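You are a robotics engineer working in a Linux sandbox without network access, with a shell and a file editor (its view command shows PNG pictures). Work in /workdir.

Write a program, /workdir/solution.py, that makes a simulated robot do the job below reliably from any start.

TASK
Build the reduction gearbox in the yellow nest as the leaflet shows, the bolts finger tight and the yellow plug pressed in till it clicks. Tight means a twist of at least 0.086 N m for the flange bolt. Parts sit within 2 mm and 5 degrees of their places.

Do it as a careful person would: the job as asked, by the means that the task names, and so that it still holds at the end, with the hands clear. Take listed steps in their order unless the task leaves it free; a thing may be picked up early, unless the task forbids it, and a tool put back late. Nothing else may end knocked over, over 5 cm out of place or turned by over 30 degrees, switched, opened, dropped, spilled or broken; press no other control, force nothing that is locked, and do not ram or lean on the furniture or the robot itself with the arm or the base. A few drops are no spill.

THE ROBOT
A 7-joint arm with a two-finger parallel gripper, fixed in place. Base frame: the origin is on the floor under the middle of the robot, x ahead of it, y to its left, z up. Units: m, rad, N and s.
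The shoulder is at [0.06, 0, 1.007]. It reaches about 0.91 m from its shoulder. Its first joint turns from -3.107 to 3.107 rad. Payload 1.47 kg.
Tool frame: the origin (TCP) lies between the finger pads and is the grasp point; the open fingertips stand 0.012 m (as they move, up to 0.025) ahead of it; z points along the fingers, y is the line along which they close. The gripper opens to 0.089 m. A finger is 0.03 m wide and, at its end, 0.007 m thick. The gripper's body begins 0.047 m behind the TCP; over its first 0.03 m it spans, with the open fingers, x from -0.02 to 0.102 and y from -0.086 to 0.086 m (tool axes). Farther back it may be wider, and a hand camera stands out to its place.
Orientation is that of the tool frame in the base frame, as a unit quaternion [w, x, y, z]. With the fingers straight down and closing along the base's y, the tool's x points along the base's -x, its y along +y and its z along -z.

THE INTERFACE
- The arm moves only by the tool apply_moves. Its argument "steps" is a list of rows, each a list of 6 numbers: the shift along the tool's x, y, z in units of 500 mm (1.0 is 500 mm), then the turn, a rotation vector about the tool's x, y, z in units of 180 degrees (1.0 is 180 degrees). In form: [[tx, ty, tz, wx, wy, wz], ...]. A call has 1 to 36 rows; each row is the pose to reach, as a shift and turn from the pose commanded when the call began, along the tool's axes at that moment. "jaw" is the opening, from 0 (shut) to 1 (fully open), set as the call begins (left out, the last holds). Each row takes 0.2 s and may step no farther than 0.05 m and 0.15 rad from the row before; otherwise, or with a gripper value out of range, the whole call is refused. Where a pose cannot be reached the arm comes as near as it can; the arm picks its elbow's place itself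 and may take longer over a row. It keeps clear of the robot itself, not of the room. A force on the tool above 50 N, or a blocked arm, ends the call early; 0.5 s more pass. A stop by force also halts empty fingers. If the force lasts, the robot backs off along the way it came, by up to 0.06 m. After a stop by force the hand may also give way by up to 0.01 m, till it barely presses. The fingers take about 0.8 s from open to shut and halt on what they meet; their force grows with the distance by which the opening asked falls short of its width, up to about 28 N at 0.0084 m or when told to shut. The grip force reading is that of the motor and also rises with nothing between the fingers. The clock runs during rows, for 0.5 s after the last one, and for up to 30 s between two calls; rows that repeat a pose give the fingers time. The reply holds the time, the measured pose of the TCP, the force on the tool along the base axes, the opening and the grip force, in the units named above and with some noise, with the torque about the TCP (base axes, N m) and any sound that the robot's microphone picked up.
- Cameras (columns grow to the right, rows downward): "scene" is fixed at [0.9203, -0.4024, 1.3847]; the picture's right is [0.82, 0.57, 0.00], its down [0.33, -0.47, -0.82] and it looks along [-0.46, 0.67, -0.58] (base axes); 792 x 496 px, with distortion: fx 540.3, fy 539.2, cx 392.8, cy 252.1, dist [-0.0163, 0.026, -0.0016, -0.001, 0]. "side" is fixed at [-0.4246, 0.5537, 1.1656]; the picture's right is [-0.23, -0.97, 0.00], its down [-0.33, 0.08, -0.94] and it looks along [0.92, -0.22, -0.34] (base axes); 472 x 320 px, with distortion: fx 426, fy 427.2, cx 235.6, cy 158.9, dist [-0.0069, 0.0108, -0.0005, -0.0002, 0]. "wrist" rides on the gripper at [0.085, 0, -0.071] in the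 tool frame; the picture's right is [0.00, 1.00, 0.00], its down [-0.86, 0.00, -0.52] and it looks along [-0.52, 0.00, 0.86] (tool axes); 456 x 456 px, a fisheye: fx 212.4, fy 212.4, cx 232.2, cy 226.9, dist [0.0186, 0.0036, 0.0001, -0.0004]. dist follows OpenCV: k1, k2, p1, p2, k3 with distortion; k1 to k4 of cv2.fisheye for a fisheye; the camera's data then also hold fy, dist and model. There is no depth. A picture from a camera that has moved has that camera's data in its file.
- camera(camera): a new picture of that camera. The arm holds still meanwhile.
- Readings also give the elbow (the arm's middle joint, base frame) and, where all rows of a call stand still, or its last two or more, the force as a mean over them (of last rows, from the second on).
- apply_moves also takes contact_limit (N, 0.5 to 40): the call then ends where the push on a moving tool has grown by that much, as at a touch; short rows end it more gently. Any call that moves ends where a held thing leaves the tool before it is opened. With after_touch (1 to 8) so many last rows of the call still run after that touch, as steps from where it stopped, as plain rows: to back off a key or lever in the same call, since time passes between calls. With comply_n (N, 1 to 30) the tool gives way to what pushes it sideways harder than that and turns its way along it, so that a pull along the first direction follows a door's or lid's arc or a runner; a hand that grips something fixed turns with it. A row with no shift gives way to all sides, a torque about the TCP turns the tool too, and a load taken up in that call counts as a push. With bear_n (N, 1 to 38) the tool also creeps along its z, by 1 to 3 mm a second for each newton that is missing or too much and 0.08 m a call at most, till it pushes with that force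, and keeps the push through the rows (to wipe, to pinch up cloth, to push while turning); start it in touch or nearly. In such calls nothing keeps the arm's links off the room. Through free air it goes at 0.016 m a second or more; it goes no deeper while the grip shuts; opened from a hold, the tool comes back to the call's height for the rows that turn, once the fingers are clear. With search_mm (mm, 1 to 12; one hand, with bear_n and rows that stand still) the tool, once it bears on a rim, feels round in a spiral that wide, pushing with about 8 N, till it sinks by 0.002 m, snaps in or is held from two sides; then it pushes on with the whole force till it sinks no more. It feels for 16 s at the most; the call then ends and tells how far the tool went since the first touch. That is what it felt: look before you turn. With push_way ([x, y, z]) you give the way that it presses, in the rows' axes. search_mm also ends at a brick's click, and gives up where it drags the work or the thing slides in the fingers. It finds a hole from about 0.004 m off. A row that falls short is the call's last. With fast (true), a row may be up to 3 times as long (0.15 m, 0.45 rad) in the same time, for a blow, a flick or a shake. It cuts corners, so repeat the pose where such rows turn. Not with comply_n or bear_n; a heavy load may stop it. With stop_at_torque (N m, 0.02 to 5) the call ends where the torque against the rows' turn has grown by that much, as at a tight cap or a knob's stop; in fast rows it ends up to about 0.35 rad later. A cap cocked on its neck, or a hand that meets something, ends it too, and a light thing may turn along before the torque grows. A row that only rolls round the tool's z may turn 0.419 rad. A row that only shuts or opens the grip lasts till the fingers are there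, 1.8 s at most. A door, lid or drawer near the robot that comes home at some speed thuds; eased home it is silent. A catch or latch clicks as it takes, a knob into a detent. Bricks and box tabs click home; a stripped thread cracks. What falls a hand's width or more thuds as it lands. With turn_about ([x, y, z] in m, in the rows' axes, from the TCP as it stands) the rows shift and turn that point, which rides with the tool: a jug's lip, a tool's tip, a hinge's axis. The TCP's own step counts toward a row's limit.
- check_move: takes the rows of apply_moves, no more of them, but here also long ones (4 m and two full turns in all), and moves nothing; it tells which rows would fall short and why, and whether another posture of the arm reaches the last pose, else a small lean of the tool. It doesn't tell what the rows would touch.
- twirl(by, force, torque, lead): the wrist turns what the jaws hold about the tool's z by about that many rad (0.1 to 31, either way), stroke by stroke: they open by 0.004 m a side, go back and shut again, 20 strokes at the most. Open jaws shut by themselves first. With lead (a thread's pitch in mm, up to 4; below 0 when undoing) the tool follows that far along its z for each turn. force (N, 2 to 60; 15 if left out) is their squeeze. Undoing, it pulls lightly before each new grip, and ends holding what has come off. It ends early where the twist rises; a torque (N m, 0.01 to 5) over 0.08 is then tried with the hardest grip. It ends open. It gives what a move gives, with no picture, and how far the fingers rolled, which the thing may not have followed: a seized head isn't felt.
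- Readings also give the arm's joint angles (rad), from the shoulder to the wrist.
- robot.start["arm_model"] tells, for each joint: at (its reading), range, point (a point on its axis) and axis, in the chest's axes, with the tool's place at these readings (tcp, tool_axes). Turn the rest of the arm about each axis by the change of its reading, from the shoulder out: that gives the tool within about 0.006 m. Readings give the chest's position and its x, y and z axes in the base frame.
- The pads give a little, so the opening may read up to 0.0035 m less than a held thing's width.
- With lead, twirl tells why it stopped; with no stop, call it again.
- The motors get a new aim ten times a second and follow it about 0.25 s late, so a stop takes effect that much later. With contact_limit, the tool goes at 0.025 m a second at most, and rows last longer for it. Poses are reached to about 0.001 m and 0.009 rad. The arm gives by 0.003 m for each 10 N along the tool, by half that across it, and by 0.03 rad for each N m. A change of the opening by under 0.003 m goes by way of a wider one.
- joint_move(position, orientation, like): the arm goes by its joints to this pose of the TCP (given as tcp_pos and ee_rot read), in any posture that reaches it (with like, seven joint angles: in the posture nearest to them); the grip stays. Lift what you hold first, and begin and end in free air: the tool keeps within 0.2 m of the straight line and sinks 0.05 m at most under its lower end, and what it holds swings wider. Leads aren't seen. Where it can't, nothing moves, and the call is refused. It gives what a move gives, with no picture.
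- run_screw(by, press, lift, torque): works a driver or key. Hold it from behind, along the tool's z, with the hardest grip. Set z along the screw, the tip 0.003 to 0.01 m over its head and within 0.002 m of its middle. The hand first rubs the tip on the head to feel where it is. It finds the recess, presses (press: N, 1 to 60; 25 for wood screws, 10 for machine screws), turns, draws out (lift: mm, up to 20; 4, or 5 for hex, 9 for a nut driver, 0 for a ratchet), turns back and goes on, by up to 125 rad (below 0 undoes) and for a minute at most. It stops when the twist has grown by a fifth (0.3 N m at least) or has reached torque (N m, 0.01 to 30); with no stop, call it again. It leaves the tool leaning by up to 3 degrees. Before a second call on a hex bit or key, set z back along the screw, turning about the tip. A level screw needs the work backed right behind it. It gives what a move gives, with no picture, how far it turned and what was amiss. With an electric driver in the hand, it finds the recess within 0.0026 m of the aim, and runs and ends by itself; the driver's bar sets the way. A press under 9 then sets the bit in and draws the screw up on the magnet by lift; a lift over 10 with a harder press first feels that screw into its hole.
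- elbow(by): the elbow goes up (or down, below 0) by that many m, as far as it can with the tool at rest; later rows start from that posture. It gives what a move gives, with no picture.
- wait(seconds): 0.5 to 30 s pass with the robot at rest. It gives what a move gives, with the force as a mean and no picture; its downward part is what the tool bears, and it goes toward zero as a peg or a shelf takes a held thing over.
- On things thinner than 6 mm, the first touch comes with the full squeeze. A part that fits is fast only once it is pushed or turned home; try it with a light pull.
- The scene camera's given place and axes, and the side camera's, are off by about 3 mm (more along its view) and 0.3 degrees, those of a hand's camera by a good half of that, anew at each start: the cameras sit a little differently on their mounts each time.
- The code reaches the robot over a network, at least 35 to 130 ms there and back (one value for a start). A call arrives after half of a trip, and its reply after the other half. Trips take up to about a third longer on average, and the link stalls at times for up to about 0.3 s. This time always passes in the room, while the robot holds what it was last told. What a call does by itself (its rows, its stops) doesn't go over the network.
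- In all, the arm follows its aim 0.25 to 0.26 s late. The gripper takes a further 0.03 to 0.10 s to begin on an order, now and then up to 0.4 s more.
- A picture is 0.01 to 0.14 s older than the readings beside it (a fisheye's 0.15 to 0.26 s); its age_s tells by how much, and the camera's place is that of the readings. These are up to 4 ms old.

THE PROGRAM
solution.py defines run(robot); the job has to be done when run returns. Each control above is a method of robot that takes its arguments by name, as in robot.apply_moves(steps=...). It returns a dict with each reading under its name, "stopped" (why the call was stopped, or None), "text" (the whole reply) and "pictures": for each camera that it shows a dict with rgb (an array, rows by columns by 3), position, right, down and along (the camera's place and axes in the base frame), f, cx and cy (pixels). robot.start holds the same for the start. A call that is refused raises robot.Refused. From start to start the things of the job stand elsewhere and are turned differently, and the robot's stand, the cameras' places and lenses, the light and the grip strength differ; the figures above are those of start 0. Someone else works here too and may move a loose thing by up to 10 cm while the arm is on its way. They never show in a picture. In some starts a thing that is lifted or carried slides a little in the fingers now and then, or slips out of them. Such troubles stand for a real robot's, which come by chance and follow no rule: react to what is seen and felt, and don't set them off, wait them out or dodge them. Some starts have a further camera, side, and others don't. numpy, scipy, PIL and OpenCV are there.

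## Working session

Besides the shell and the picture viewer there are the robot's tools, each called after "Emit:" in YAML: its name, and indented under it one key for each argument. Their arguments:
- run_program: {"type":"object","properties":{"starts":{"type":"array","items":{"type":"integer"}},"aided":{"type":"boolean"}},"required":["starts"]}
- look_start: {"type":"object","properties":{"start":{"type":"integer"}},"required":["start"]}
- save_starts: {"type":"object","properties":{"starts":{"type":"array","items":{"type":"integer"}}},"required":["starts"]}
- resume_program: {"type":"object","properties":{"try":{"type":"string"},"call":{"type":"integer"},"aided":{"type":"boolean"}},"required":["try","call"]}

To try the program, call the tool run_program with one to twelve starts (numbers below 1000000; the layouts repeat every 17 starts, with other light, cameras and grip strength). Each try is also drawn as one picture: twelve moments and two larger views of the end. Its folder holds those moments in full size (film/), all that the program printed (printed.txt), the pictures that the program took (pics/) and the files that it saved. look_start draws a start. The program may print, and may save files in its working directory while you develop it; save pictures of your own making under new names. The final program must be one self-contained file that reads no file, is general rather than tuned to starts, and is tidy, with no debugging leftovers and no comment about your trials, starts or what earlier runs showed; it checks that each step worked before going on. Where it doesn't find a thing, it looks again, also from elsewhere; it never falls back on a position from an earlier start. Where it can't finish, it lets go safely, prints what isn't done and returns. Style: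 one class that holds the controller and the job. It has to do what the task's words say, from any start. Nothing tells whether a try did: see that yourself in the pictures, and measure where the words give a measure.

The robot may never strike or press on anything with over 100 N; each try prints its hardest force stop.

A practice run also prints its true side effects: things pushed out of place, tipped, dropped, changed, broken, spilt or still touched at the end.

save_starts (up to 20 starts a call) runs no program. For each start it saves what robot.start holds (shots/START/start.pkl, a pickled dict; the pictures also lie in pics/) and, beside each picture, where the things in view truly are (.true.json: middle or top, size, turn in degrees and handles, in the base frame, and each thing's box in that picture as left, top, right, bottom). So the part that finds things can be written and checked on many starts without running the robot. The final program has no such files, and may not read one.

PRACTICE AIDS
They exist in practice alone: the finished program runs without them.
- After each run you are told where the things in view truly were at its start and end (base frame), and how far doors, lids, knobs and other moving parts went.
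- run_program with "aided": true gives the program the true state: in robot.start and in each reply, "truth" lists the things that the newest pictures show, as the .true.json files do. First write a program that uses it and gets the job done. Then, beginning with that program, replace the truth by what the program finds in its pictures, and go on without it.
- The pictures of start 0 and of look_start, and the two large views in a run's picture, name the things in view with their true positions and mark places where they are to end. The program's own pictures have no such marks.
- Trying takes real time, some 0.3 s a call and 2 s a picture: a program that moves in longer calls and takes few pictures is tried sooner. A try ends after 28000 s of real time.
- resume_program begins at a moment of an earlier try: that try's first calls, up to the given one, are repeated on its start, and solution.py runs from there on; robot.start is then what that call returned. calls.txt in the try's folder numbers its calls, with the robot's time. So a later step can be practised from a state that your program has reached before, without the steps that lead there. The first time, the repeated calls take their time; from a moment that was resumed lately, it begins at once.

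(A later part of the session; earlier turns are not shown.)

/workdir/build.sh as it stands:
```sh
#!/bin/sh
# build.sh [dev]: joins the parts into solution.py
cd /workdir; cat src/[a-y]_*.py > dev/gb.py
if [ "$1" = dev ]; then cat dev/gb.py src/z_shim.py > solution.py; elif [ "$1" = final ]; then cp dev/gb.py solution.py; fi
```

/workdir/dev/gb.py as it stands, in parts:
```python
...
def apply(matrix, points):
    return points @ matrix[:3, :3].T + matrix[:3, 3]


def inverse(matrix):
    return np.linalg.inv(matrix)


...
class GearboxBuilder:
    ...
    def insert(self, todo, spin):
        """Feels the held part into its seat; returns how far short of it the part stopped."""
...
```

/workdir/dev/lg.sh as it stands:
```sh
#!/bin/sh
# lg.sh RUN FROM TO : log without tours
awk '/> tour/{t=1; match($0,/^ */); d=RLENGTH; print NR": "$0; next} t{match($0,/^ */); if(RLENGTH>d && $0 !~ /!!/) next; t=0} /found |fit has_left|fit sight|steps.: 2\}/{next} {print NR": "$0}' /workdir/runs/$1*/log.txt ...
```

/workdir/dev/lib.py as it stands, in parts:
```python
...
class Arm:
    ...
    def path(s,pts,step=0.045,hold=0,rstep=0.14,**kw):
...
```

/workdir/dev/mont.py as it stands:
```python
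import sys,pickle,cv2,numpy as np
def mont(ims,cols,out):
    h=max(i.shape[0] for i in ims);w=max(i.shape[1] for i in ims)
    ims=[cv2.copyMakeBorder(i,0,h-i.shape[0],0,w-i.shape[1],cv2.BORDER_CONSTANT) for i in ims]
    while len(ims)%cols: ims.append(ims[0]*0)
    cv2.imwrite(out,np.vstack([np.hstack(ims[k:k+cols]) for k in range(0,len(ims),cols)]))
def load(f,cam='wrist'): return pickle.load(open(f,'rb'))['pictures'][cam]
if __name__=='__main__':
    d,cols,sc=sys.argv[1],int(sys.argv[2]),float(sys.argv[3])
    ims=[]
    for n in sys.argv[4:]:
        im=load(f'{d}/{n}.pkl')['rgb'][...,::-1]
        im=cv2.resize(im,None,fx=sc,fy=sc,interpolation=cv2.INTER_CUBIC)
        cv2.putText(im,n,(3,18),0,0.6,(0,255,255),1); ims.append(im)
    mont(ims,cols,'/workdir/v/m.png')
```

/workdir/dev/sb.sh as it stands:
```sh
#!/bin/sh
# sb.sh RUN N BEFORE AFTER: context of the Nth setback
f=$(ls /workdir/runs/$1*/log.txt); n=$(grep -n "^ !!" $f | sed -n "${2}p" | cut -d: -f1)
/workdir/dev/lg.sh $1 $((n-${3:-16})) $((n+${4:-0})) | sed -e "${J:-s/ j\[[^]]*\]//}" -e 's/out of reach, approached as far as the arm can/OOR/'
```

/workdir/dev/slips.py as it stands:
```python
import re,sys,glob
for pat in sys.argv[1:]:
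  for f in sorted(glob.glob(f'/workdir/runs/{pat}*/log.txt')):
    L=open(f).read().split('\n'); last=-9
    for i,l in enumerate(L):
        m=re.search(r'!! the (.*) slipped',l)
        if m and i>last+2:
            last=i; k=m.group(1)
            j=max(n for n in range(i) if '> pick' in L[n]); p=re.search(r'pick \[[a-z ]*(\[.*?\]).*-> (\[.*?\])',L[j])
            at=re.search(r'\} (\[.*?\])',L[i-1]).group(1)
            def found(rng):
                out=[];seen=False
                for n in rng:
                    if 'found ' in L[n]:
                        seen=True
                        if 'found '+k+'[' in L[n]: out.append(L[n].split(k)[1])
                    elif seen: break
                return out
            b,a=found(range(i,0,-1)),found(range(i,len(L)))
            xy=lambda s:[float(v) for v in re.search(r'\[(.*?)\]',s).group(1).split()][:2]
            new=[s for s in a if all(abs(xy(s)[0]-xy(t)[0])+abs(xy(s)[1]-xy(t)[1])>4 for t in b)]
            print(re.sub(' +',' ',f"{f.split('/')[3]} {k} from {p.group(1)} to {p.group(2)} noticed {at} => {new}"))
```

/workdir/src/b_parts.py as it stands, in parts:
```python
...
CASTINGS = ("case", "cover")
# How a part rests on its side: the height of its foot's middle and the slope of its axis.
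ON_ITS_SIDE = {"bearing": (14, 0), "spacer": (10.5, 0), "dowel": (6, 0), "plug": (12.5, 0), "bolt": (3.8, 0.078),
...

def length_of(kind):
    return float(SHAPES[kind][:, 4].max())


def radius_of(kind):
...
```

Emit:
run_program:
  starts: [34,41,68,70,72,76,79,82]
  aided: true

```text
start 34: the program ran to its end; ended at 719 s after 418 calls; force stops 0; side effects: none; picture: runs/023_start34/film.png
truly, at the start (base frame, m): lower reducer case middle [0.308, 0.446, 0.743], turned -51.0 degrees; reducer cover middle [0.47, 0.515, 0.757], turned -133.0 degrees; sealed ball bearing middle [0.664, 0.051, 0.736], turned -94.0 degrees; sealed ball bearing middle [0.433, 0.327, 0.736], turned -47.0 degrees; sealed ball bearing middle [0.46, 0.194, 0.736], turned 135.0 degrees; sealed ball bearing middle [0.697, 0.335, 0.736], turned -40.0 degrees; sealed ball bearing middle [0.55, 0.218, 0.736], turned -82.0 degrees; sealed ball bearing middle [0.592, 0.14, 0.736], turned -161.0 degrees; splined input shaft middle [0.529, 0.369, 0.786], turned -107.0 degrees; short layshaft middle [0.731, 0.011, 0.759], turned -51.0 degrees; plain drive shaft middle [0.788, 0.155, 0.784], turned -45.0 degrees; reducer gear middle [0.232, 0.575, 0.736], turned 27.0 degrees; reducer gear middle [0.349, 0.687, 0.736], turned -135.0 degrees; brass spacer tube middle [0.387, 0.592, 0.739], turned 121.0 degrees; black dowel middle [0.67, 0.366, 0.741], turned -121.0 degrees; black dowel middle [0.798, 0.223, 0.741], turned -2.0 degrees
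truly, at the end (base frame, m): lower reducer case middle [0.552, 0.368, 0.755], turned -45.0 degrees; reducer cover middle [0.552, 0.368, 0.795], turned -45.0 degrees; sealed ball bearing middle [0.525, 0.392, 0.762], turned -143.0 degrees; sealed ball bearing middle [0.552, 0.366, 0.807], turned -130.0 degrees; sealed ball bearing middle [0.578, 0.339, 0.807], turned 105.0 degrees; sealed ball bearing middle [0.525, 0.393, 0.808], turned 80.0 degrees; sealed ball bearing middle [0.578, 0.339, 0.762], turned -157.0 degrees; sealed ball bearing middle [0.551, 0.366, 0.762], turned 140.0 degrees; splined input shaft middle [0.525, 0.393, 0.8], turned -162.0 degrees; short layshaft middle [0.551, 0.366, 0.785], turned -101.0 degrees; plain drive shaft middle [0.578, 0.339, 0.8], turned -21.0 degrees; reducer gear middle [0.578, 0.339, 0.777], turned -14.0 degrees; reducer gear middle [0.551, 0.366, 0.793], turned -90.0 degrees; brass spacer tube middle [0.578, 0.339, 0.792], turned 95.0 degrees; black dowel middle [0.592, 0.381, 0.767], turned -116.0 degrees; black dowel middle [0.505, 0.362, 0.767], turned -38.0 degrees
The gearbox is built, with its bolts tight and its plug in.
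clock 719 calls 417 pics 56 cpu 76

start 41: the program ran to its end; ended at 875 s after 506 calls; force stops 0; side effects: none; picture: runs/023_start41/film.png
truly, at the start (base frame, m): lower reducer case middle [0.178, 0.499, 0.743], turned -41.0 degrees; reducer cover middle [0.329, 0.578, 0.757], turned -34.0 degrees; sealed ball bearing middle [0.51, 0.479, 0.736], turned 167.0 degrees; sealed ball bearing middle [0.562, 0.431, 0.736], turned -14.0 degrees; sealed ball bearing middle [0.553, 0.043, 0.736], turned 148.0 degrees; sealed ball bearing middle [0.692, 0.271, 0.736], turned -70.0 degrees; sealed ball bearing middle [0.806, 0.308, 0.736], turned -103.0 degrees; sealed ball bearing middle [0.66, 0.063, 0.736], turned -17.0 degrees; splined input shaft middle [0.571, 0.102, 0.774], turned -98.0 degrees; short layshaft middle [0.397, 0.277, 0.759], turned -88.0 degrees; plain drive shaft middle [0.682, 0.191, 0.784], turned -45.0 degrees; reducer gear middle [0.111, 0.631, 0.736], turned -19.0 degrees; reducer gear middle [0.051, 0.562, 0.736], turned -104.0 degrees; brass spacer tube middle [0.199, 0.695, 0.739], turned 99.0 degrees; black dowel middle [0.416, 0.358, 0.753], turned 150.0 degrees; black dowel middle [0.627, 0.355, 0.741], turned 120.0 degrees
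truly, at the end (base frame, m): lower reducer case middle [0.445, 0.404, 0.755], turned -45.0 degrees; reducer cover middle [0.445, 0.405, 0.795], turned -45.0 degrees; sealed ball bearing middle [0.444, 0.403, 0.807], turned -38.0 degrees; sealed ball bearing middle [0.471, 0.376, 0.807], turned -179.0 degrees; sealed ball bearing middle [0.444, 0.403, 0.762], turned -110.0 degrees; sealed ball bearing middle [0.471, 0.376, 0.762], turned -140.0 degrees; sealed ball bearing middle [0.418, 0.429, 0.808], turned -23.0 degrees; sealed ball bearing middle [0.418, 0.429, 0.762], turned 98.0 degrees; splined input shaft middle [0.418, 0.429, 0.8], turned -3.0 degrees; short layshaft middle [0.444, 0.403, 0.785], turned 13.0 degrees; plain drive shaft middle [0.471, 0.376, 0.8], turned -13.0 degrees; reducer gear middle [0.471, 0.376, 0.777], turned -58.0 degrees; reducer gear middle [0.445, 0.403, 0.793], turned -68.0 degrees; brass spacer tube middle [0.471, 0.376, 0.792], turned 65.0 degrees; black dowel middle [0.398, 0.398, 0.767], turned -34.0 degrees; black dowel middle [0.485, 0.418, 0.767], turned 160.0 degrees
Setback: the dowel slipped out of the fingers.
The gearbox is built, with its bolts tight and its plug in.
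clock 875 calls 505 pics 71 cpu 94

start 68: the program ran to its end; ended at 715 s after 417 calls; force stops 0; side effects: none; picture: runs/023_start68/film.png
truly, at the start (base frame, m): lower reducer case middle [0.308, 0.446, 0.743], turned -51.0 degrees; reducer cover middle [0.47, 0.515, 0.757], turned -133.0 degrees; sealed ball bearing middle [0.664, 0.051, 0.736], turned -94.0 degrees; sealed ball bearing middle [0.433, 0.327, 0.736], turned -47.0 degrees; sealed ball bearing middle [0.46, 0.194, 0.736], turned 135.0 degrees; sealed ball bearing middle [0.697, 0.335, 0.736], turned -40.0 degrees; sealed ball bearing middle [0.55, 0.218, 0.736], turned -82.0 degrees; sealed ball bearing middle [0.592, 0.14, 0.736], turned -161.0 degrees; splined input shaft middle [0.529, 0.369, 0.786], turned -107.0 degrees; short layshaft middle [0.731, 0.011, 0.759], turned -51.0 degrees; plain drive shaft middle [0.788, 0.155, 0.784], turned -45.0 degrees; reducer gear middle [0.232, 0.575, 0.736], turned 27.0 degrees; reducer gear middle [0.349, 0.687, 0.736], turned -135.0 degrees; brass spacer tube middle [0.387, 0.592, 0.739], turned 121.0 degrees; black dowel middle [0.67, 0.366, 0.741], turned -121.0 degrees; black dowel middle [0.798, 0.223, 0.741], turned -2.0 degrees
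truly, at the end (base frame, m): lower reducer case middle [0.552, 0.368, 0.755], turned -45.0 degrees; reducer cover middle [0.552, 0.368, 0.795], turned -45.0 degrees; sealed ball bearing middle [0.525, 0.392, 0.762], turned -142.0 degrees; sealed ball bearing middle [0.551, 0.366, 0.807], turned -128.0 degrees; sealed ball bearing middle [0.578, 0.339, 0.807], turned 110.0 degrees; sealed ball bearing middle [0.525, 0.393, 0.808], turned 76.0 degrees; sealed ball bearing middle [0.578, 0.339, 0.762], turned -157.0 degrees; sealed ball bearing middle [0.551, 0.366, 0.762], turned 141.0 degrees; splined input shaft middle [0.525, 0.392, 0.8], turned -160.0 degrees; short layshaft middle [0.551, 0.366, 0.785], turned -95.0 degrees; plain drive shaft middle [0.578, 0.339, 0.8], turned -20.0 degrees; reducer gear middle [0.578, 0.339, 0.777], turned -12.0 degrees; reducer gear middle [0.551, 0.365, 0.793], turned -90.0 degrees; brass spacer tube middle [0.578, 0.339, 0.792], turned 96.0 degrees; black dowel middle [0.592, 0.381, 0.767], turned -110.0 degrees; black dowel middle [0.505, 0.362, 0.767], turned -45.0 degrees
The gearbox is built, with its bolts tight and its plug in.
clock 715 calls 416 pics 56 cpu 79

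start 70: the program ran to its end; ended at 719 s after 414 calls; force stops 0; side effects: none; picture: runs/023_start70/film.png
truly, at the start (base frame, m): lower reducer case middle [0.201, 0.505, 0.743], turned -52.0 degrees; reducer cover middle [0.281, 0.605, 0.757], turned -47.0 degrees; sealed ball bearing middle [0.355, 0.262, 0.736], turned -129.0 degrees; sealed ball bearing middle [0.338, 0.327, 0.736], turned -19.0 degrees; sealed ball bearing middle [0.768, 0.337, 0.736], turned 16.0 degrees; sealed ball bearing middle [0.644, 0.014, 0.736], turned 53.0 degrees; sealed ball bearing middle [0.723, 0.277, 0.736], turned -29.0 degrees; sealed ball bearing middle [0.546, 0.123, 0.736], turned -67.0 degrees; splined input shaft middle [0.577, 0.178, 0.774], turned -160.0 degrees; short layshaft middle [0.607, 0.05, 0.759], turned 115.0 degrees; plain drive shaft middle [0.682, 0.191, 0.784], turned -45.0 degrees; reducer gear middle [0.344, 0.718, 0.736], turned 105.0 degrees; reducer gear middle [0.167, 0.688, 0.736], turned 169.0 degrees; brass spacer tube middle [0.41, 0.291, 0.739], turned 79.0 degrees; black dowel middle [0.636, 0.129, 0.741], turned -118.0 degrees; black dowel middle [0.411, 0.351, 0.753], turned -83.0 degrees
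truly, at the end (base frame, m): lower reducer case middle [0.446, 0.403, 0.755], turned -45.0 degrees; reducer cover middle [0.446, 0.404, 0.795], turned -45.0 degrees; sealed ball bearing middle [0.445, 0.401, 0.762], turned -38.0 degrees; sealed ball bearing middle [0.419, 0.428, 0.762], turned 67.0 degrees; sealed ball bearing middle [0.419, 0.428, 0.808], turned 51.0 degrees; sealed ball bearing middle [0.472, 0.375, 0.807], turned 52.0 degrees; sealed ball bearing middle [0.446, 0.401, 0.807], turned 61.0 degrees; sealed ball bearing middle [0.471, 0.374, 0.762], turned -129.0 degrees; splined input shaft middle [0.419, 0.428, 0.8], turned -76.0 degrees; short layshaft middle [0.445, 0.401, 0.785], turned 75.0 degrees; plain drive shaft middle [0.472, 0.375, 0.8], turned -15.0 degrees; reducer gear middle [0.445, 0.401, 0.793], turned 159.0 degrees; reducer gear middle [0.472, 0.374, 0.777], turned 113.0 degrees; brass spacer tube middle [0.472, 0.375, 0.792], turned 89.0 degrees; black dowel middle [0.398, 0.397, 0.767], turned -116.0 degrees; black dowel middle [0.486, 0.416, 0.767], turned -84.0 degrees
The gearbox is built, with its bolts tight and its plug in.
clock 719 calls 413 pics 55 cpu 76

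start 72: the program ran to its end; ended at 1075 s after 621 calls; force stops 0; side effects: none; picture: runs/023_start72/film.png
truly, at the start (base frame, m): lower reducer case middle [0.133, 0.421, 0.743], turned -85.0 degrees; reducer cover middle [0.223, 0.733, 0.757], turned 45.0 degrees; sealed ball bearing middle [0.328, 0.521, 0.736], turned 75.0 degrees; sealed ball bearing middle [0.311, 0.27, 0.736], turned 67.0 degrees; sealed ball bearing middle [0.207, 0.273, 0.736], turned -25.0 degrees; sealed ball bearing middle [0.613, 0.125, 0.736], turned -149.0 degrees; sealed ball bearing middle [0.649, 0.178, 0.736], turned 104.0 degrees; sealed ball bearing middle [0.679, 0.366, 0.736], turned 110.0 degrees; splined input shaft middle [0.386, 0.415, 0.786], turned -168.0 degrees; short layshaft middle [0.379, 0.081, 0.759], turned 63.0 degrees; plain drive shaft middle [0.54, 0.191, 0.784], turned -45.0 degrees; reducer gear middle [0.126, 0.773, 0.736], turned -117.0 degrees; reducer gear middle [0.011, 0.593, 0.736], turned 37.0 degrees; brass spacer tube middle [0.235, 0.214, 0.739], turned 4.0 degrees; black dowel middle [0.373, 0.17, 0.741], turned 45.0 degrees; black dowel middle [0.484, 0.388, 0.741], turned 143.0 degrees
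truly, at the end (base frame, m): lower reducer case middle [0.304, 0.404, 0.755], turned -45.0 degrees; reducer cover middle [0.305, 0.404, 0.795], turned -45.0 degrees; sealed ball bearing middle [0.331, 0.375, 0.807], turned -43.0 degrees; sealed ball bearing middle [0.277, 0.428, 0.808], turned 176.0 degrees; sealed ball bearing middle [0.277, 0.428, 0.762], turned 52.0 degrees; sealed ball bearing middle [0.304, 0.402, 0.807], turned -6.0 degrees; splined input shaft middle [0.277, 0.428, 0.8], turned -113.0 degrees; short layshaft middle [0.304, 0.402, 0.785], turned -174.0 degrees; plain drive shaft middle [0.33, 0.375, 0.8], turned 3.0 degrees; reducer gear middle [0.304, 0.402, 0.793], turned -84.0 degrees; reducer gear middle [0.331, 0.375, 0.777], turned 1.0 degrees; brass spacer tube middle [0.331, 0.375, 0.792], turned 17.0 degrees; black dowel middle [0.345, 0.417, 0.767], turned 60.0 degrees; black dowel middle [0.257, 0.397, 0.767], turned 13.0 degrees; flange bolt middle [0.331, 0.332, 0.803], turned 169.0 degrees; flange bolt middle [0.254, 0.451, 0.803], turned 126.0 degrees
Setback: the bearing slipped out of the fingers.
Setback: the gear slipped out of the fingers.
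Setback: the bearing slipped out of the fingers.
The gearbox is built, with its bolts tight and its plug in.
clock 1075 calls 620 pics 95 cpu 125

start 76: the program ran to its end; ended at 823 s after 469 calls; force stops 0; side effects: none; picture: runs/023_start76/film.png
truly, at the start (base frame, m): lower reducer case middle [0.094, 0.496, 0.743], turned -43.0 degrees; reducer cover middle [0.258, 0.625, 0.757], turned -46.0 degrees; sealed ball bearing middle [0.319, 0.331, 0.736], turned -47.0 degrees; sealed ball bearing middle [0.574, 0.095, 0.736], turned -109.0 degrees; sealed ball bearing middle [0.416, 0.172, 0.736], turned -73.0 degrees; sealed ball bearing middle [0.558, 0.336, 0.736], turned 88.0 degrees; sealed ball bearing middle [0.691, 0.255, 0.736], turned -151.0 degrees; sealed ball bearing middle [0.562, -0.005, 0.736], turned -51.0 degrees; splined input shaft middle [0.392, 0.335, 0.786], turned 131.0 degrees; short layshaft middle [0.406, 0.178, 0.771], turned -3.0 degrees; plain drive shaft middle [0.611, 0.191, 0.784], turned -45.0 degrees; reducer gear middle [-0.004, 0.625, 0.736], turned -72.0 degrees; reducer gear middle [0.236, 0.783, 0.736], turned 71.0 degrees; brass spacer tube middle [0.163, 0.751, 0.739], turned 101.0 degrees; black dowel middle [0.19, 0.337, 0.741], turned 179.0 degrees; black dowel middle [0.546, 0.037, 0.741], turned 72.0 degrees
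truly, at the end (base frame, m): lower reducer case middle [0.375, 0.404, 0.755], turned -45.0 degrees; reducer cover middle [0.375, 0.405, 0.795], turned -45.0 degrees; sealed ball bearing middle [0.374, 0.403, 0.807], turned -126.0 degrees; sealed ball bearing middle [0.401, 0.376, 0.762], turned -13.0 degrees; sealed ball bearing middle [0.401, 0.376, 0.807], turned -3.0 degrees; sealed ball bearing middle [0.347, 0.429, 0.762], turned -153.0 degrees; sealed ball bearing middle [0.348, 0.429, 0.808], turned 104.0 degrees; sealed ball bearing middle [0.374, 0.402, 0.762], turned 110.0 degrees; splined input shaft middle [0.347, 0.429, 0.8], turned -169.0 degrees; short layshaft middle [0.374, 0.403, 0.785], turned 102.0 degrees; plain drive shaft middle [0.401, 0.376, 0.8], turned -14.0 degrees; reducer gear middle [0.401, 0.376, 0.777], turned -116.0 degrees; reducer gear middle [0.374, 0.403, 0.793], turned 123.0 degrees; brass spacer tube middle [0.401, 0.376, 0.792], turned 42.0 degrees; black dowel middle [0.327, 0.398, 0.767], turned -40.0 degrees; black dowel middle [0.415, 0.418, 0.767], turned 113.0 degrees
Setback: the bearing could not be gripped.
The gearbox is built, with its bolts tight and its plug in.
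clock 823 calls 468 pics 67 cpu 99

start 79: the program ran to its end; ended at 708 s after 395 calls; force stops 0; side effects: none; picture: runs/023_start79/film.png
truly, at the start (base frame, m): lower reducer case middle [0.382, 0.419, 0.743], turned -87.0 degrees; reducer cover middle [0.53, 0.367, 0.757], turned 176.0 degrees; sealed ball bearing middle [0.315, -0.092, 0.736], turned 155.0 degrees; sealed ball bearing middle [0.584, 0.192, 0.736], turned -92.0 degrees; sealed ball bearing middle [0.671, -0.099, 0.736], turned -103.0 degrees; sealed ball bearing middle [0.409, 0.261, 0.736], turned -28.0 degrees; sealed ball bearing middle [0.365, 0.094, 0.736], turned -41.0 degrees; sealed ball bearing middle [0.601, -0.119, 0.736], turned 12.0 degrees; splined input shaft middle [0.702, -0.171, 0.774], turned 142.0 degrees; short layshaft middle [0.373, -0.109, 0.759], turned -166.0 degrees; plain drive shaft middle [0.517, -0.147, 0.784], turned -90.0 degrees; reducer gear middle [0.627, 0.511, 0.736], turned 108.0 degrees; reducer gear middle [0.529, 0.508, 0.736], turned 27.0 degrees; brass spacer tube middle [0.328, 0.304, 0.739], turned -120.0 degrees; black dowel middle [0.549, -0.103, 0.741], turned -161.0 degrees; black dowel middle [0.367, -0.189, 0.741], turned -131.0 degrees
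truly, at the end (base frame, m): lower reducer case middle [0.5, 0.17, 0.755], turned -90.0 degrees; reducer cover middle [0.501, 0.171, 0.795], turned -90.0 degrees; sealed ball bearing middle [0.498, 0.132, 0.762], turned -60.0 degrees; sealed ball bearing middle [0.499, 0.207, 0.808], turned -41.0 degrees; sealed ball bearing middle [0.498, 0.132, 0.807], turned 25.0 degrees; sealed ball bearing middle [0.499, 0.17, 0.807], turned 56.0 degrees; sealed ball bearing middle [0.498, 0.207, 0.762], turned 37.0 degrees; sealed ball bearing middle [0.498, 0.17, 0.762], turned 142.0 degrees; splined input shaft middle [0.498, 0.207, 0.8], turned -143.0 degrees; short layshaft middle [0.498, 0.17, 0.785], turned -61.0 degrees; plain drive shaft middle [0.498, 0.132, 0.8], turned -55.0 degrees; reducer gear middle [0.499, 0.169, 0.793], turned 133.0 degrees; reducer gear middle [0.498, 0.132, 0.777], turned -3.0 degrees; brass spacer tube middle [0.499, 0.132, 0.792], turned -155.0 degrees; black dowel middle [0.463, 0.2, 0.767], turned 58.0 degrees; flange bolt middle [0.468, 0.102, 0.803], turned -9.0 degrees
The gearbox is built, with its bolts tight and its plug in.
clock 708 calls 394 pics 52 cpu 76

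start 82: the program ran to its end; ended at 1219 s after 678 calls; force stops 0; side effects: none; picture: runs/023_start82/film.png
truly, at the start (base frame, m): lower reducer case middle [0.082, 0.472, 0.743], turned -63.0 degrees; reducer cover middle [0.198, 0.6, 0.757], turned -40.0 degrees; sealed ball bearing middle [0.27, 0.487, 0.736], turned 71.0 degrees; sealed ball bearing middle [0.448, 0.378, 0.736], turned 23.0 degrees; sealed ball bearing middle [0.68, 0.217, 0.736], turned 110.0 degrees; sealed ball bearing middle [0.211, 0.258, 0.736], turned -151.0 degrees; sealed ball bearing middle [0.528, 0.326, 0.736], turned -30.0 degrees; sealed ball bearing middle [0.534, 0.041, 0.736], turned -21.0 degrees; splined input shaft middle [0.467, 0.104, 0.774], turned -83.0 degrees; short layshaft middle [0.436, 0.054, 0.759], turned 170.0 degrees; plain drive shaft middle [0.576, 0.155, 0.784], turned -45.0 degrees; reducer gear middle [-0.044, 0.563, 0.736], turned 83.0 degrees; reducer gear middle [0.159, 0.744, 0.736], turned -142.0 degrees; brass spacer tube middle [0.271, 0.245, 0.739], turned -1.0 degrees; black dowel middle [0.443, 0.161, 0.741], turned -103.0 degrees; black dowel middle [0.298, 0.35, 0.753], turned 140.0 degrees
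truly, at the end (base frame, m): lower reducer case middle [0.339, 0.368, 0.755], turned -46.0 degrees; reducer cover middle [0.34, 0.368, 0.795], turned -46.0 degrees; sealed ball bearing middle [0.365, 0.339, 0.807], turned 28.0 degrees; sealed ball bearing middle [0.313, 0.393, 0.808], turned 70.0 degrees; sealed ball bearing middle [0.365, 0.339, 0.762], turned -139.0 degrees; sealed ball bearing middle [0.339, 0.366, 0.762], turned -77.0 degrees; sealed ball bearing middle [0.339, 0.366, 0.807], turned 103.0 degrees; sealed ball bearing middle [0.312, 0.393, 0.762], turned 112.0 degrees; splined input shaft middle [0.312, 0.393, 0.8], turned 1.0 degrees; short layshaft middle [0.339, 0.366, 0.785], turned -71.0 degrees; plain drive shaft middle [0.365, 0.339, 0.8], turned 145.0 degrees; reducer gear middle [0.365, 0.34, 0.777], turned 31.0 degrees; reducer gear middle [0.339, 0.366, 0.793], turned -113.0 degrees; brass spacer tube middle [0.365, 0.34, 0.792], turned -4.0 degrees; black dowel middle [0.292, 0.362, 0.767], turned -99.0 degrees; black dowel middle [0.38, 0.381, 0.767], turned -155.0 degrees
Setback: the dowel or a part near it is not where it was.
Setback: the case slipped out of the fingers.
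Setback: the case does not sit right.
Setback: the drive shaft slipped out of the fingers.
The gearbox is built, with its bolts tight and its plug in.
clock 1218 calls 677 pics 109 cpu 183
```

```bash
cd /workdir; python3 dev/slips.py 023 | cut -c1-190; W=175 dev/sb.sh 023_start82 2 12 8 | grep -v "^[0-9]*: pic"; echo; W=175 dev/sb.sh 023_start82 3 30 0| grep -v "^[0-9]*: pic"
```

```text
023_start41 dowel from [ -9.9 -140.2 0. ] to [16.8 43.8 64.8] noticed [ 2.1 -60. 126.5] => ['[ -9.7 -141.8 6. ] tilt90 c0.84 e0.58 a817']
023_start72 bearing from [415.3 23.8 0. ] to [37.1 0.2 58.7] noticed [279.9 15.9 143.4] => ['[222. 92.4 0. ] tilt0 c1.21 e0.47 a1988']
023_start72 gear from [-341. -71.6 0. ] to [37.7 -0. 69.7] noticed [-57.8 -16.1 102.8] => ['[-210.7 -48.1 0. ] tilt0 c1.00 e0.55 a4176']
023_start72 bearing from [ 99.3 -87.6 0. ] to [ 4.6 0. 98.7] noticed [ 58.3 -50.2 113.2] => ['[ 90.9 -85. 5. ] tilt20 c1.09 e0.30 a1611']
023_start82 case from [-256.2 -108.4 -0. ] to [18. 7.7 36. ] noticed [-4.4 -7.5 67.6] => ['[-184.1 -81.7 5.5] tilt5 c0.97 e0.60 a22398']
023_start82 case from [-184.1 -81.7 5.5] to [18. 7.7 36. ] noticed [20.4 11.5 70. ] => ['[-116.6 -57.1 10.3] tilt9 c0.84 e0.56 a24438']
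023_start82 drive shaft from [317.1 19.2 10. ] to [38.4 -0.5 96.8] noticed [209.2 10.6 108.5] => ['[331.5 20.7 33.1] tilt94 c0.76 e0.34 a3788']
194: . 244 jump{} [-236.9 -106.4 84.3] h-18 lean0 err[-0.1 0.2 0.3] w88.7 F[ 0.8 -1.2 0.1] 
198: sight case[-256.2 -108.4 -0. ] tilt0 c0.95 e0.59 a28852 => case[-255.9 -108.4 -0. ] tilt0 true-seen [0. 2. 0.]
200: . 246 {steps: 1} [-236.9 -106.5 84. ] h-18 lean0 err[-0.5 0.1 0. ] w88.7 F[ 0. 0. -0.1] 
201: . 250 {steps: 14, cl: 5.0} [-237.4 -106. 24.2] h-18 lean0 err[-1. 0.6 0.2] w88.7 F[-0.3 -0.1 0.1] 
202: . 252 {steps: 1, jaw: 0.0} [-237.2 -106. 24.3] h-18 lean0 err[-0.9 0.6 0.3] w82.1 F[-0.6 0.6 -0.3] 
203: > insert the case [0. 0. 0.]
204: . 254 {steps: 12} [-4.4 -7.5 67.6] h-2 lean0 err[-21.4 -15.2 -1.7] w0.2 F[2.1 0. 0.5] stopped in row 11: the held thing left the tool; the 
205: !! the case slipped out of the fingers
206: !! the case slipped out of the fingers
207: > free_hand
208: . 256 {steps: 6} [ -8.6 -9.1 150.2] h-2 lean0 err[-4.2 -1.7 0.2] w0.2 F[-0.6 0.2 -0.2] 
209: > tour

285: . 365 {by: 0.3} [-168.7 -81.6 90.6] h-15 lean5 err w88.9 F[ 0.4 0.3 -0.4] OOR: row 1
286: . 366 jump{} [-166.6 -79.9 91. ] h-15 lean6 err[0.1 0.5 0. ] w88.9 F[-0.4 -0.5 -0.4] 
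290: sight case[-184.1 -81.7 5.5] tilt5 c0.97 e0.60 a22398 => case[-183.7 -81.5 5.5] tilt5 true-seen [-0.4 1.4 -0.4]
294: . 369 {steps: 1} [-166.5 -80. 90.7] h-15 lean6 err[-0.2 0.2 -0.3] w88.9 F[-0.4 -0.3 -0.6] 
295: . 372 {steps: 13, cl: 5.0} [-165.9 -79.7 31.4] h-15 lean6 err[0.3 0.4 0.4] w88.9 F[-0.4 0.1 0.5] 
296: . 373 {steps: 1, jaw: 0.0} [-165.8 -79.8 31.5] h-15 lean6 err[0.4 0.4 0.5] w82.4 F[-0.6 0.4 0.9] 
297: > insert the case [0. 0. 0.]
298: . 376 {steps: 10} [20.4 11.5 70. ] h0 lean0 err[2.1 3.8 0.5] w0.0 F[-0.6 0.3 -0.3] stopped in row 10: the held thing left the tool; the co
299: !! the case slipped out of the fingers
300: . 378 {steps: 1, jaw: 1.0} [20.2 11.2 69.7] h0 lean0 err[-0.1 -0.3 -0.3] w88.9 F[-0.5 -0.1 0.4] 
301: . 379 {steps: 5} [ 19. 10.5 139.9] h0 lean0 err[-1.3 -1.1 -0.1] w88.9 F[ 0.3 0.4 -1. ] 
302: > check_seated the case [case[-184.1 -81.7 5.5] tilt5 c0.97 e0.60 a22398 w84 tool [-166.4 -80.4 31.5] h-15 lean6 -> [18.3 7.7 36.5] h-0 lean0 worth 21.5] False
305: fit measure_case case[ 2.3 1. 12. ] tilt0 c0.00 e0.07 a0
306: case [ 0. 0. 12.] 0.00 true-seen [-118.7 -55.4 -1. ] last case [-118.7 -55.4 -1. ]
307: fit check_seated case[ 2.3 1. 12. ] tilt0 c0.00 e0.07 a0
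308: > feel_top case[ 0. 0. 12.] tilt0 54 15
309: . 383 {steps: 7, jaw: 0.61} [ 0.4 -0.6 79.4] h0 lean0 err[ 0.4 -0.6 -0.5] w53.8 F[ 0.3 0.4 -0.1] 
310: . 384 jump{} [-0.2 -0.7 79.6] h0 lean0 err[-0.2 -0.7 -0.3] w53.8 F[ 0.4 0.3 -0.1] 
311: . 387 {steps: 10, cl: 4.0} [-0.2 1. 56.1] h0 lean0 err[-0.2 1. 0.2] w53.8 F[-0.4 0.6 0.5] 
313: = -3.84
314: !! the case does not sit right
315: !! the case does not sit right
```

```bash
cd /workdir && cat > dev/seq.py <<'E'
import sys,glob,re,cv2; sys.path.insert(0,'/workdir/dev')
from mont import mont
d=glob.glob(f'/workdir/runs/{sys.argv[1]}*')[0]
L=[l.split() for l in open(d+'/calls.txt')]
f=sorted(glob.glob(d+'/pics/*wrist.png'),key=lambda s:int(s.split('/')[-1].split('_')[0]))
segs=[];cur=''
for l in L[1:]:
    c={'apply_moves':'m','joint_move':'J','camera':'C','elbow':'','twirl':'T'}[l[3]]
    if c=='C': segs.append((cur,l[1])); cur=''
    else: cur+=c
f=f[len(f)-len(segs):]
if len(sys.argv)==2:
    print(' '.join(f'{i}:{len(s)}' if s!='mJm' else '.' for i,(s,t) in enumerate(segs)))
else:
    ims=[]
    for i in map(int,sys.argv[2:]):
        im=cv2.imread(f[i])[:380,20:440].copy(); cv2.putText(im,f'{i} {segs[i][1]}s',(3,370),0,0.6,(0,255,255),1); ims.append(im)
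    mont(ims,3,'/workdir/v/m.png')
E
python3 dev/seq.py 022_start34
```

```text
. . . . . . . . . . . . . 13:10 . 15:11 . 17:11 18:8 19:11 . 21:11 . 23:11 . 25:8 . . . . . . . . . . . . 38:11 . 40:11 . 42:8 . . . . . . . . . . . 54:4 55:8 . . . . . . . . . . . . 68:10 . 70:10 71:4 . . . . . . . . . . . 83:5 . . . . . . . . . . . . 96:10 . 98:13 99:8 100:8 101:6 102:4 . . . . . . . . . . . . 115:11 . 117:11 . 119:11 . 121:11 . 123:9 . . . . . . . . . . . . 136:11 137:5 . . . . . . . . . . . . 150:10 . 152:4 . . . . . . . . . . . . 165:10 . 167:11 . 169:11 . 171:10 . 173:11 . 175:11 . 177:11 . 179:11 . 181:10 . 183:10 . 185:11 186:11 187:15 188:15 189:7 190:11
```

```bash
cd /workdir && python3 dev/seq.py 022_start34 41 54 67 68 69 70 95 96 97 98 99 114
```

```text
(no output)
```

View /workdir/v/m.png

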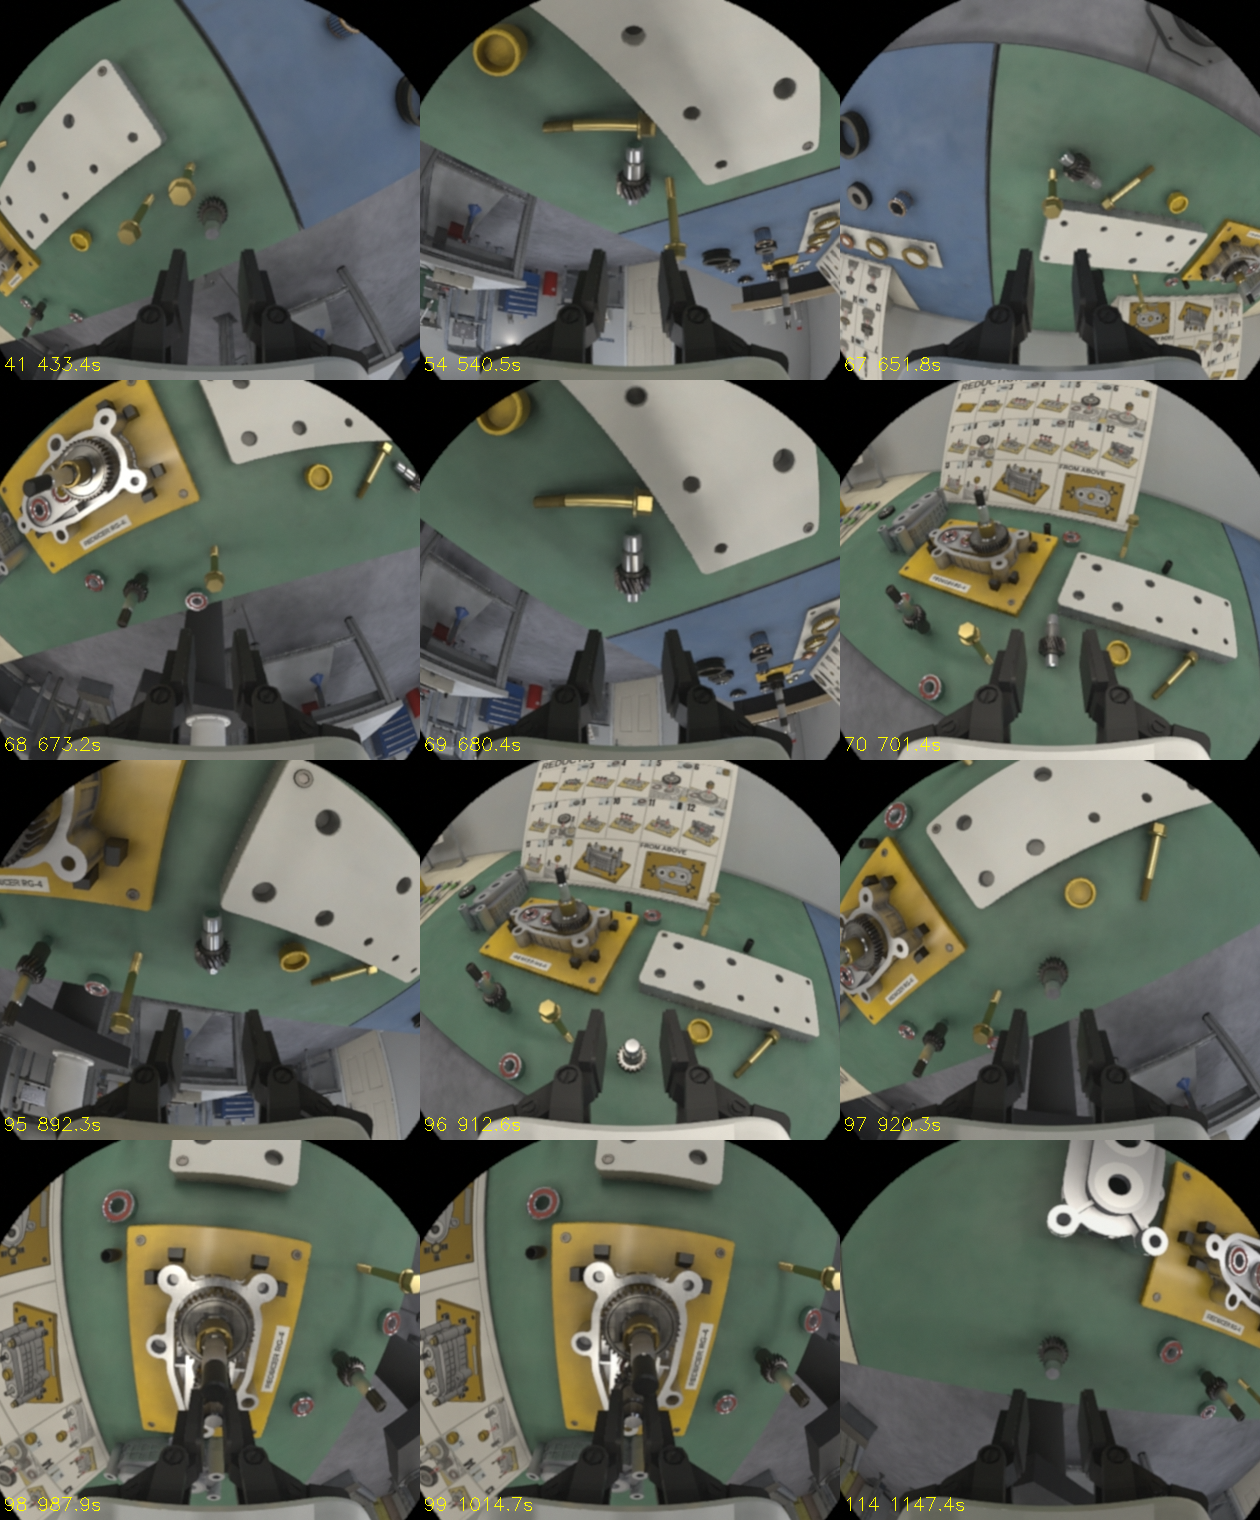

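```bash
cd /workdir && python3 - <<'E'
import sys,glob,pickle; sys.path.insert(0,'dev')
from ds import *
for d in sorted(glob.glob('runs/0[12][0-9]_*/views')):
    last={}
    for n in range(1,200):
        try: P=pickle.load(open(f'{d}/{n}.pkl','rb'))
        except FileNotFoundError: break
        for t in P['truth']:
            if 'shaft' in t['name'] and t.get('tilt',0)>3:
                c=apply(inverse(P['bench']),np.array(t['centre'])*1e3); key=(t['tilt'],)
                if n>12 and (last.get(t['name']) is None or np.linalg.norm(last[t['name']]-c)>6): print(d[5:-6],n,t['name'],c.round(0),t['tilt'],t['yaw']); last[t['name']]=c
E
grep -n "layshaft" runs/020_start10/log.txt | grep -v "fit \|found" | cut -c1-210 | sed -e 's/  */ /g' | head -24
```

```text
019_start5 52 plain drive shaft [280.  14.  30.] 94 -150.0
020_start10 13 short layshaft [ 185. -124.   12.] 90 -46.0
020_start10 45 short layshaft [-280.   20.   12.] 90 57.0
020_start10 47 short layshaft [-242.   -6.   12.] 102 -115.0
020_start10 60 short layshaft [-213.  -49.   12.] 90 -68.0
020_start12 13 short layshaft [  55. -110.   12.] 90 68.0
020_start15 13 splined input shaft [442. -46.  12.] 90 50.0
020_start15 34 splined input shaft [-190. -100.   12.] 90 -39.0
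021_start22 26 plain drive shaft [274.   2.  30.] 94 -131.0
021_start32 13 splined input shaft [442. -45.  12.] 90 50.0
021_start32 47 splined input shaft [-190. -101.   12.] 90 -39.0
023_start82 64 plain drive shaft [287.  14.  29.] 91 -130.0
414:> fit_part the layshaft
443: > pick [layshaft[184.8 -95. 11.5] tilt90 c0.95 e0.13 a2421 w26 tool [ 184.5 -117. 27.3] h-91 lean0 -> [-286.4 18.7 27.3] h12 lean0 worth 22.3]
449: sight layshaft[184.8 -95. 11.5] tilt90 c0.95 e0.13 a2421 => layshaft[184.2 -94.4 11.5] tilt90 c0.96 e0.21 a1344 true-seen [ 0.7 -0.9 0.5]
470: sight layshaft[-307.9 14.2 11.5] tilt90 => layshaft[-309.2 14.4 11.5] tilt90 c0.96 e0.26 a1248 true-seen [ 1.4 -0.1 0.5]
471: > pick [layshaft[-309.2 14.4 11.5] tilt90 c0.96 e0.26 a1248 w26 tool [-279.4 20.9 31. ] h-168 lean25 -> [-236.7 -108.3 30.5] h-110 lean65 worth 14.9]
478: sight layshaft[-309.2 14.4 11.5] tilt90 c0.96 e0.26 a1248 => layshaft[-308.8 12.8 11.5] tilt90 c0.93 e0.20 a1616 true-seen [1.1 1. 0.5]
486: !! the layshaft slipped out of the fingers
487: !! the layshaft slipped out of the fingers
553:> fit_part the layshaft
554: > pick [layshaft[-266.4 -21.7 11.5] tilt90 c0.90 e0.11 a2728 w26 tool [-241.2 -4.5 31. ] h-146 lean25 -> [-236.7 -108.3 30.5] h-110 lean65 worth 15.1]
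561: sight layshaft[-266.4 -21.7 11.5] tilt90 c0.90 e0.11 a2728 => layshaft[-266.5 -22.6 11.5] tilt90 c0.99 e0.18 a1632 true-seen [ 1. -0.1 0.5]
579: sight layshaft[-230. -90. 0.] tilt0 => None true-seen [ 16.6 41. -16.5]
580: !! the layshaft did not stay where it was put
581: !! the layshaft did not stay where it was put
648:> fit_part the layshaft
649: > pick [layshaft[-224.1 -76.1 11.5] tilt90 c0.97 e0.18 a3023 w26 tool [-213.5 -49.7 31.5] h-112 lean30 -> [-236.8 -108.8 28.4] h-110 lean60 worth 10.4]
656: sight layshaft[-224.1 -76.1 11.5] tilt90 c0.97 e0.18 a3023 => layshaft[-223.1 -75.9 11.5] tilt90 c0.93 e0.27 a1744 true-seen [-0.5 0.3 0.5]
675: sight layshaft[-230. -90. 0.] tilt0 => layshaft[-230.3 -90.5 0. ] tilt0 c0.99 e0.52 a747 true-seen [-0.1 0.6 0.5]
676: > pick [layshaft[-230.3 -90.5 0. ] tilt0 c0.99 e0.52 a747 w15 tool [-230.3 -90.5 58.9] h-55 lean0 -> [ 0.6 -0.4 84.9] h-6 lean0 worth 23.1]
682: sight layshaft[-230.3 -90.5 0. ] tilt0 c0.99 e0.52 a747 => layshaft[-229.7 -90.2 0. ] tilt0 c0.89 e0.35 a960 true-seen [-0.7 0.2 0.5]
689: > insert the layshaft [ 0. 0. 14.]
699: > check_seated the layshaft [layshaft[-230.3 -90.5 0. ] tilt0 c0.99 e0.52 a747 w15 tool [-230.7 -90. 60.1] h-55 lean0 -> [-0.1 -0.4 86.1] h-6 lean0 worth 23.1] True
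703: case [ 0.4 -0.8 12. ] -0.49 true-seen [-1. 2.1 0. ] last layshaft [-0.3 -0.1 0.5]
705:> fit_part the layshaft's gear
```

```bash
cd /workdir && python3 - <<'E'
p='src/b_parts.py'; s=open(p).read()
old=s[s.index("# How a part rests on its side"):s.index("\n\n\ndef length_of")]
new='''# How a part rests on its side: the height of its foot's middle and the slope of its axis. The layshaft
# may lie level or tipped; taken to lie halfway, it stays up when stood on its foot from either.
ON_ITS_SIDE = {"bearing": (14, 0), "spacer": (10.5, 0), "dowel": (6, 0), "plug": (12.5, 0), "bolt": (3.8, 0.078),
               "layshaft": (14.5, -0.1), "input shaft": (11.5, 0), "drive shaft": (11.4, -0.07)}'''
s=s.replace(old,new); open(p,'w').write(s)
E
./build.sh dev; python3 dev/t27.py 10 12 | cut -c1-250; sed -n 1,40p dev/t37.py
```

```text
10 (-214.0, 142.0) t 1.7 20.6 err mean 0.51 max 0.88 min c 0.76 e 0.39 s 508 missing {} bad [] [('dowel', 90), ('layshaft', 96)]
12 (-214.0, 140.0) t 1.8 16.9 err mean 0.44 max 0.83 min c 0.79 e 0.48 s 446 missing {} bad [] [('layshaft', 96)]
from t34 import *
import gb
def clash(t,others,site):
    if not inside(TABLE,*t.centre[:2],-15): return True
    R=with_things(site.relief[1:2],others,(0,)); P=body_points(t.kind)
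    return sunk(R,[raised(t.pose,2.5)],P)[0,0]>0
rng=np.random.default_rng(int(sys.argv[1])); sites={}; fails=0; N=int(sys.argv[2]); hist={}
for trial in range(N):
    i=int(rng.integers(17)); site=sites[i]=sites.get(i) or site_of(i); 
    if len(sites)>3: sites.pop(next(iter(sites)))
    loose=[part(k,p) for k,p in pickle.load(open(f'data/found{i}.pkl','rb'))]
    loose=[t for t in loose if not inside(NEST,*t.centre[:2])]; k=int(rng.integers(1,20)); case=pose((0,0,12)); built=[]
    for todo in STEPS[:k]:
        built.append(part(todo.kind,case@todo.seat)); c=sorted((t for t in loose if t.kind==todo.kind),key=lambda t:np.linalg.norm(t.centre-site.arm.shoulder))
        loose=apart_from(loose,*c[:1])
    todo=STEPS[k]; site.relief=with_things(site.bare,built,FIXED_HEADROOM); loose=[t for t in loose if t.kind!=todo.kind]
    while True:
        xy=rng.uniform((-400,-190),(430,130)); ps=resting_poses(todo.kind); ps=[p for p in ps if abs(p[2,3]-12)>.1 or p[2,2]<.9]; ps=[p for p in ps if p[2,3]>-1]
        t=part(todo.kind,pose((*xy,support_height(*xy)))@ps[rng.integers(len(ps)) if rng.random()<.8 else 0])
        if not clash(t,loose+built,site) and np.hypot(*(xy-site.arm.shoulder[:2]))<760: break
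    loose.append(t); t0=time.time(); out=[]
    for n in range(8):
        mv,final=next_move(site,loose,todo,case@todo.seat)
        if mv is None or final: break
        out.append(show(site,mv)); loose=apart_from(loose,mv.thing)+[part(mv.thing.kind,mv.target)]
    hist[n]=hist.get(n,0)+1
    if not final or n>3: print('L',i,'step',k,t.kind,t.centre.round(),'axis',t.pose[:3,2].round(1),'S',site.arm.shoulder[:2].round(),'FAIL' if not final else '',out,'%.0fs'%(time.time()-t0),flush=True)
print(hist)
```

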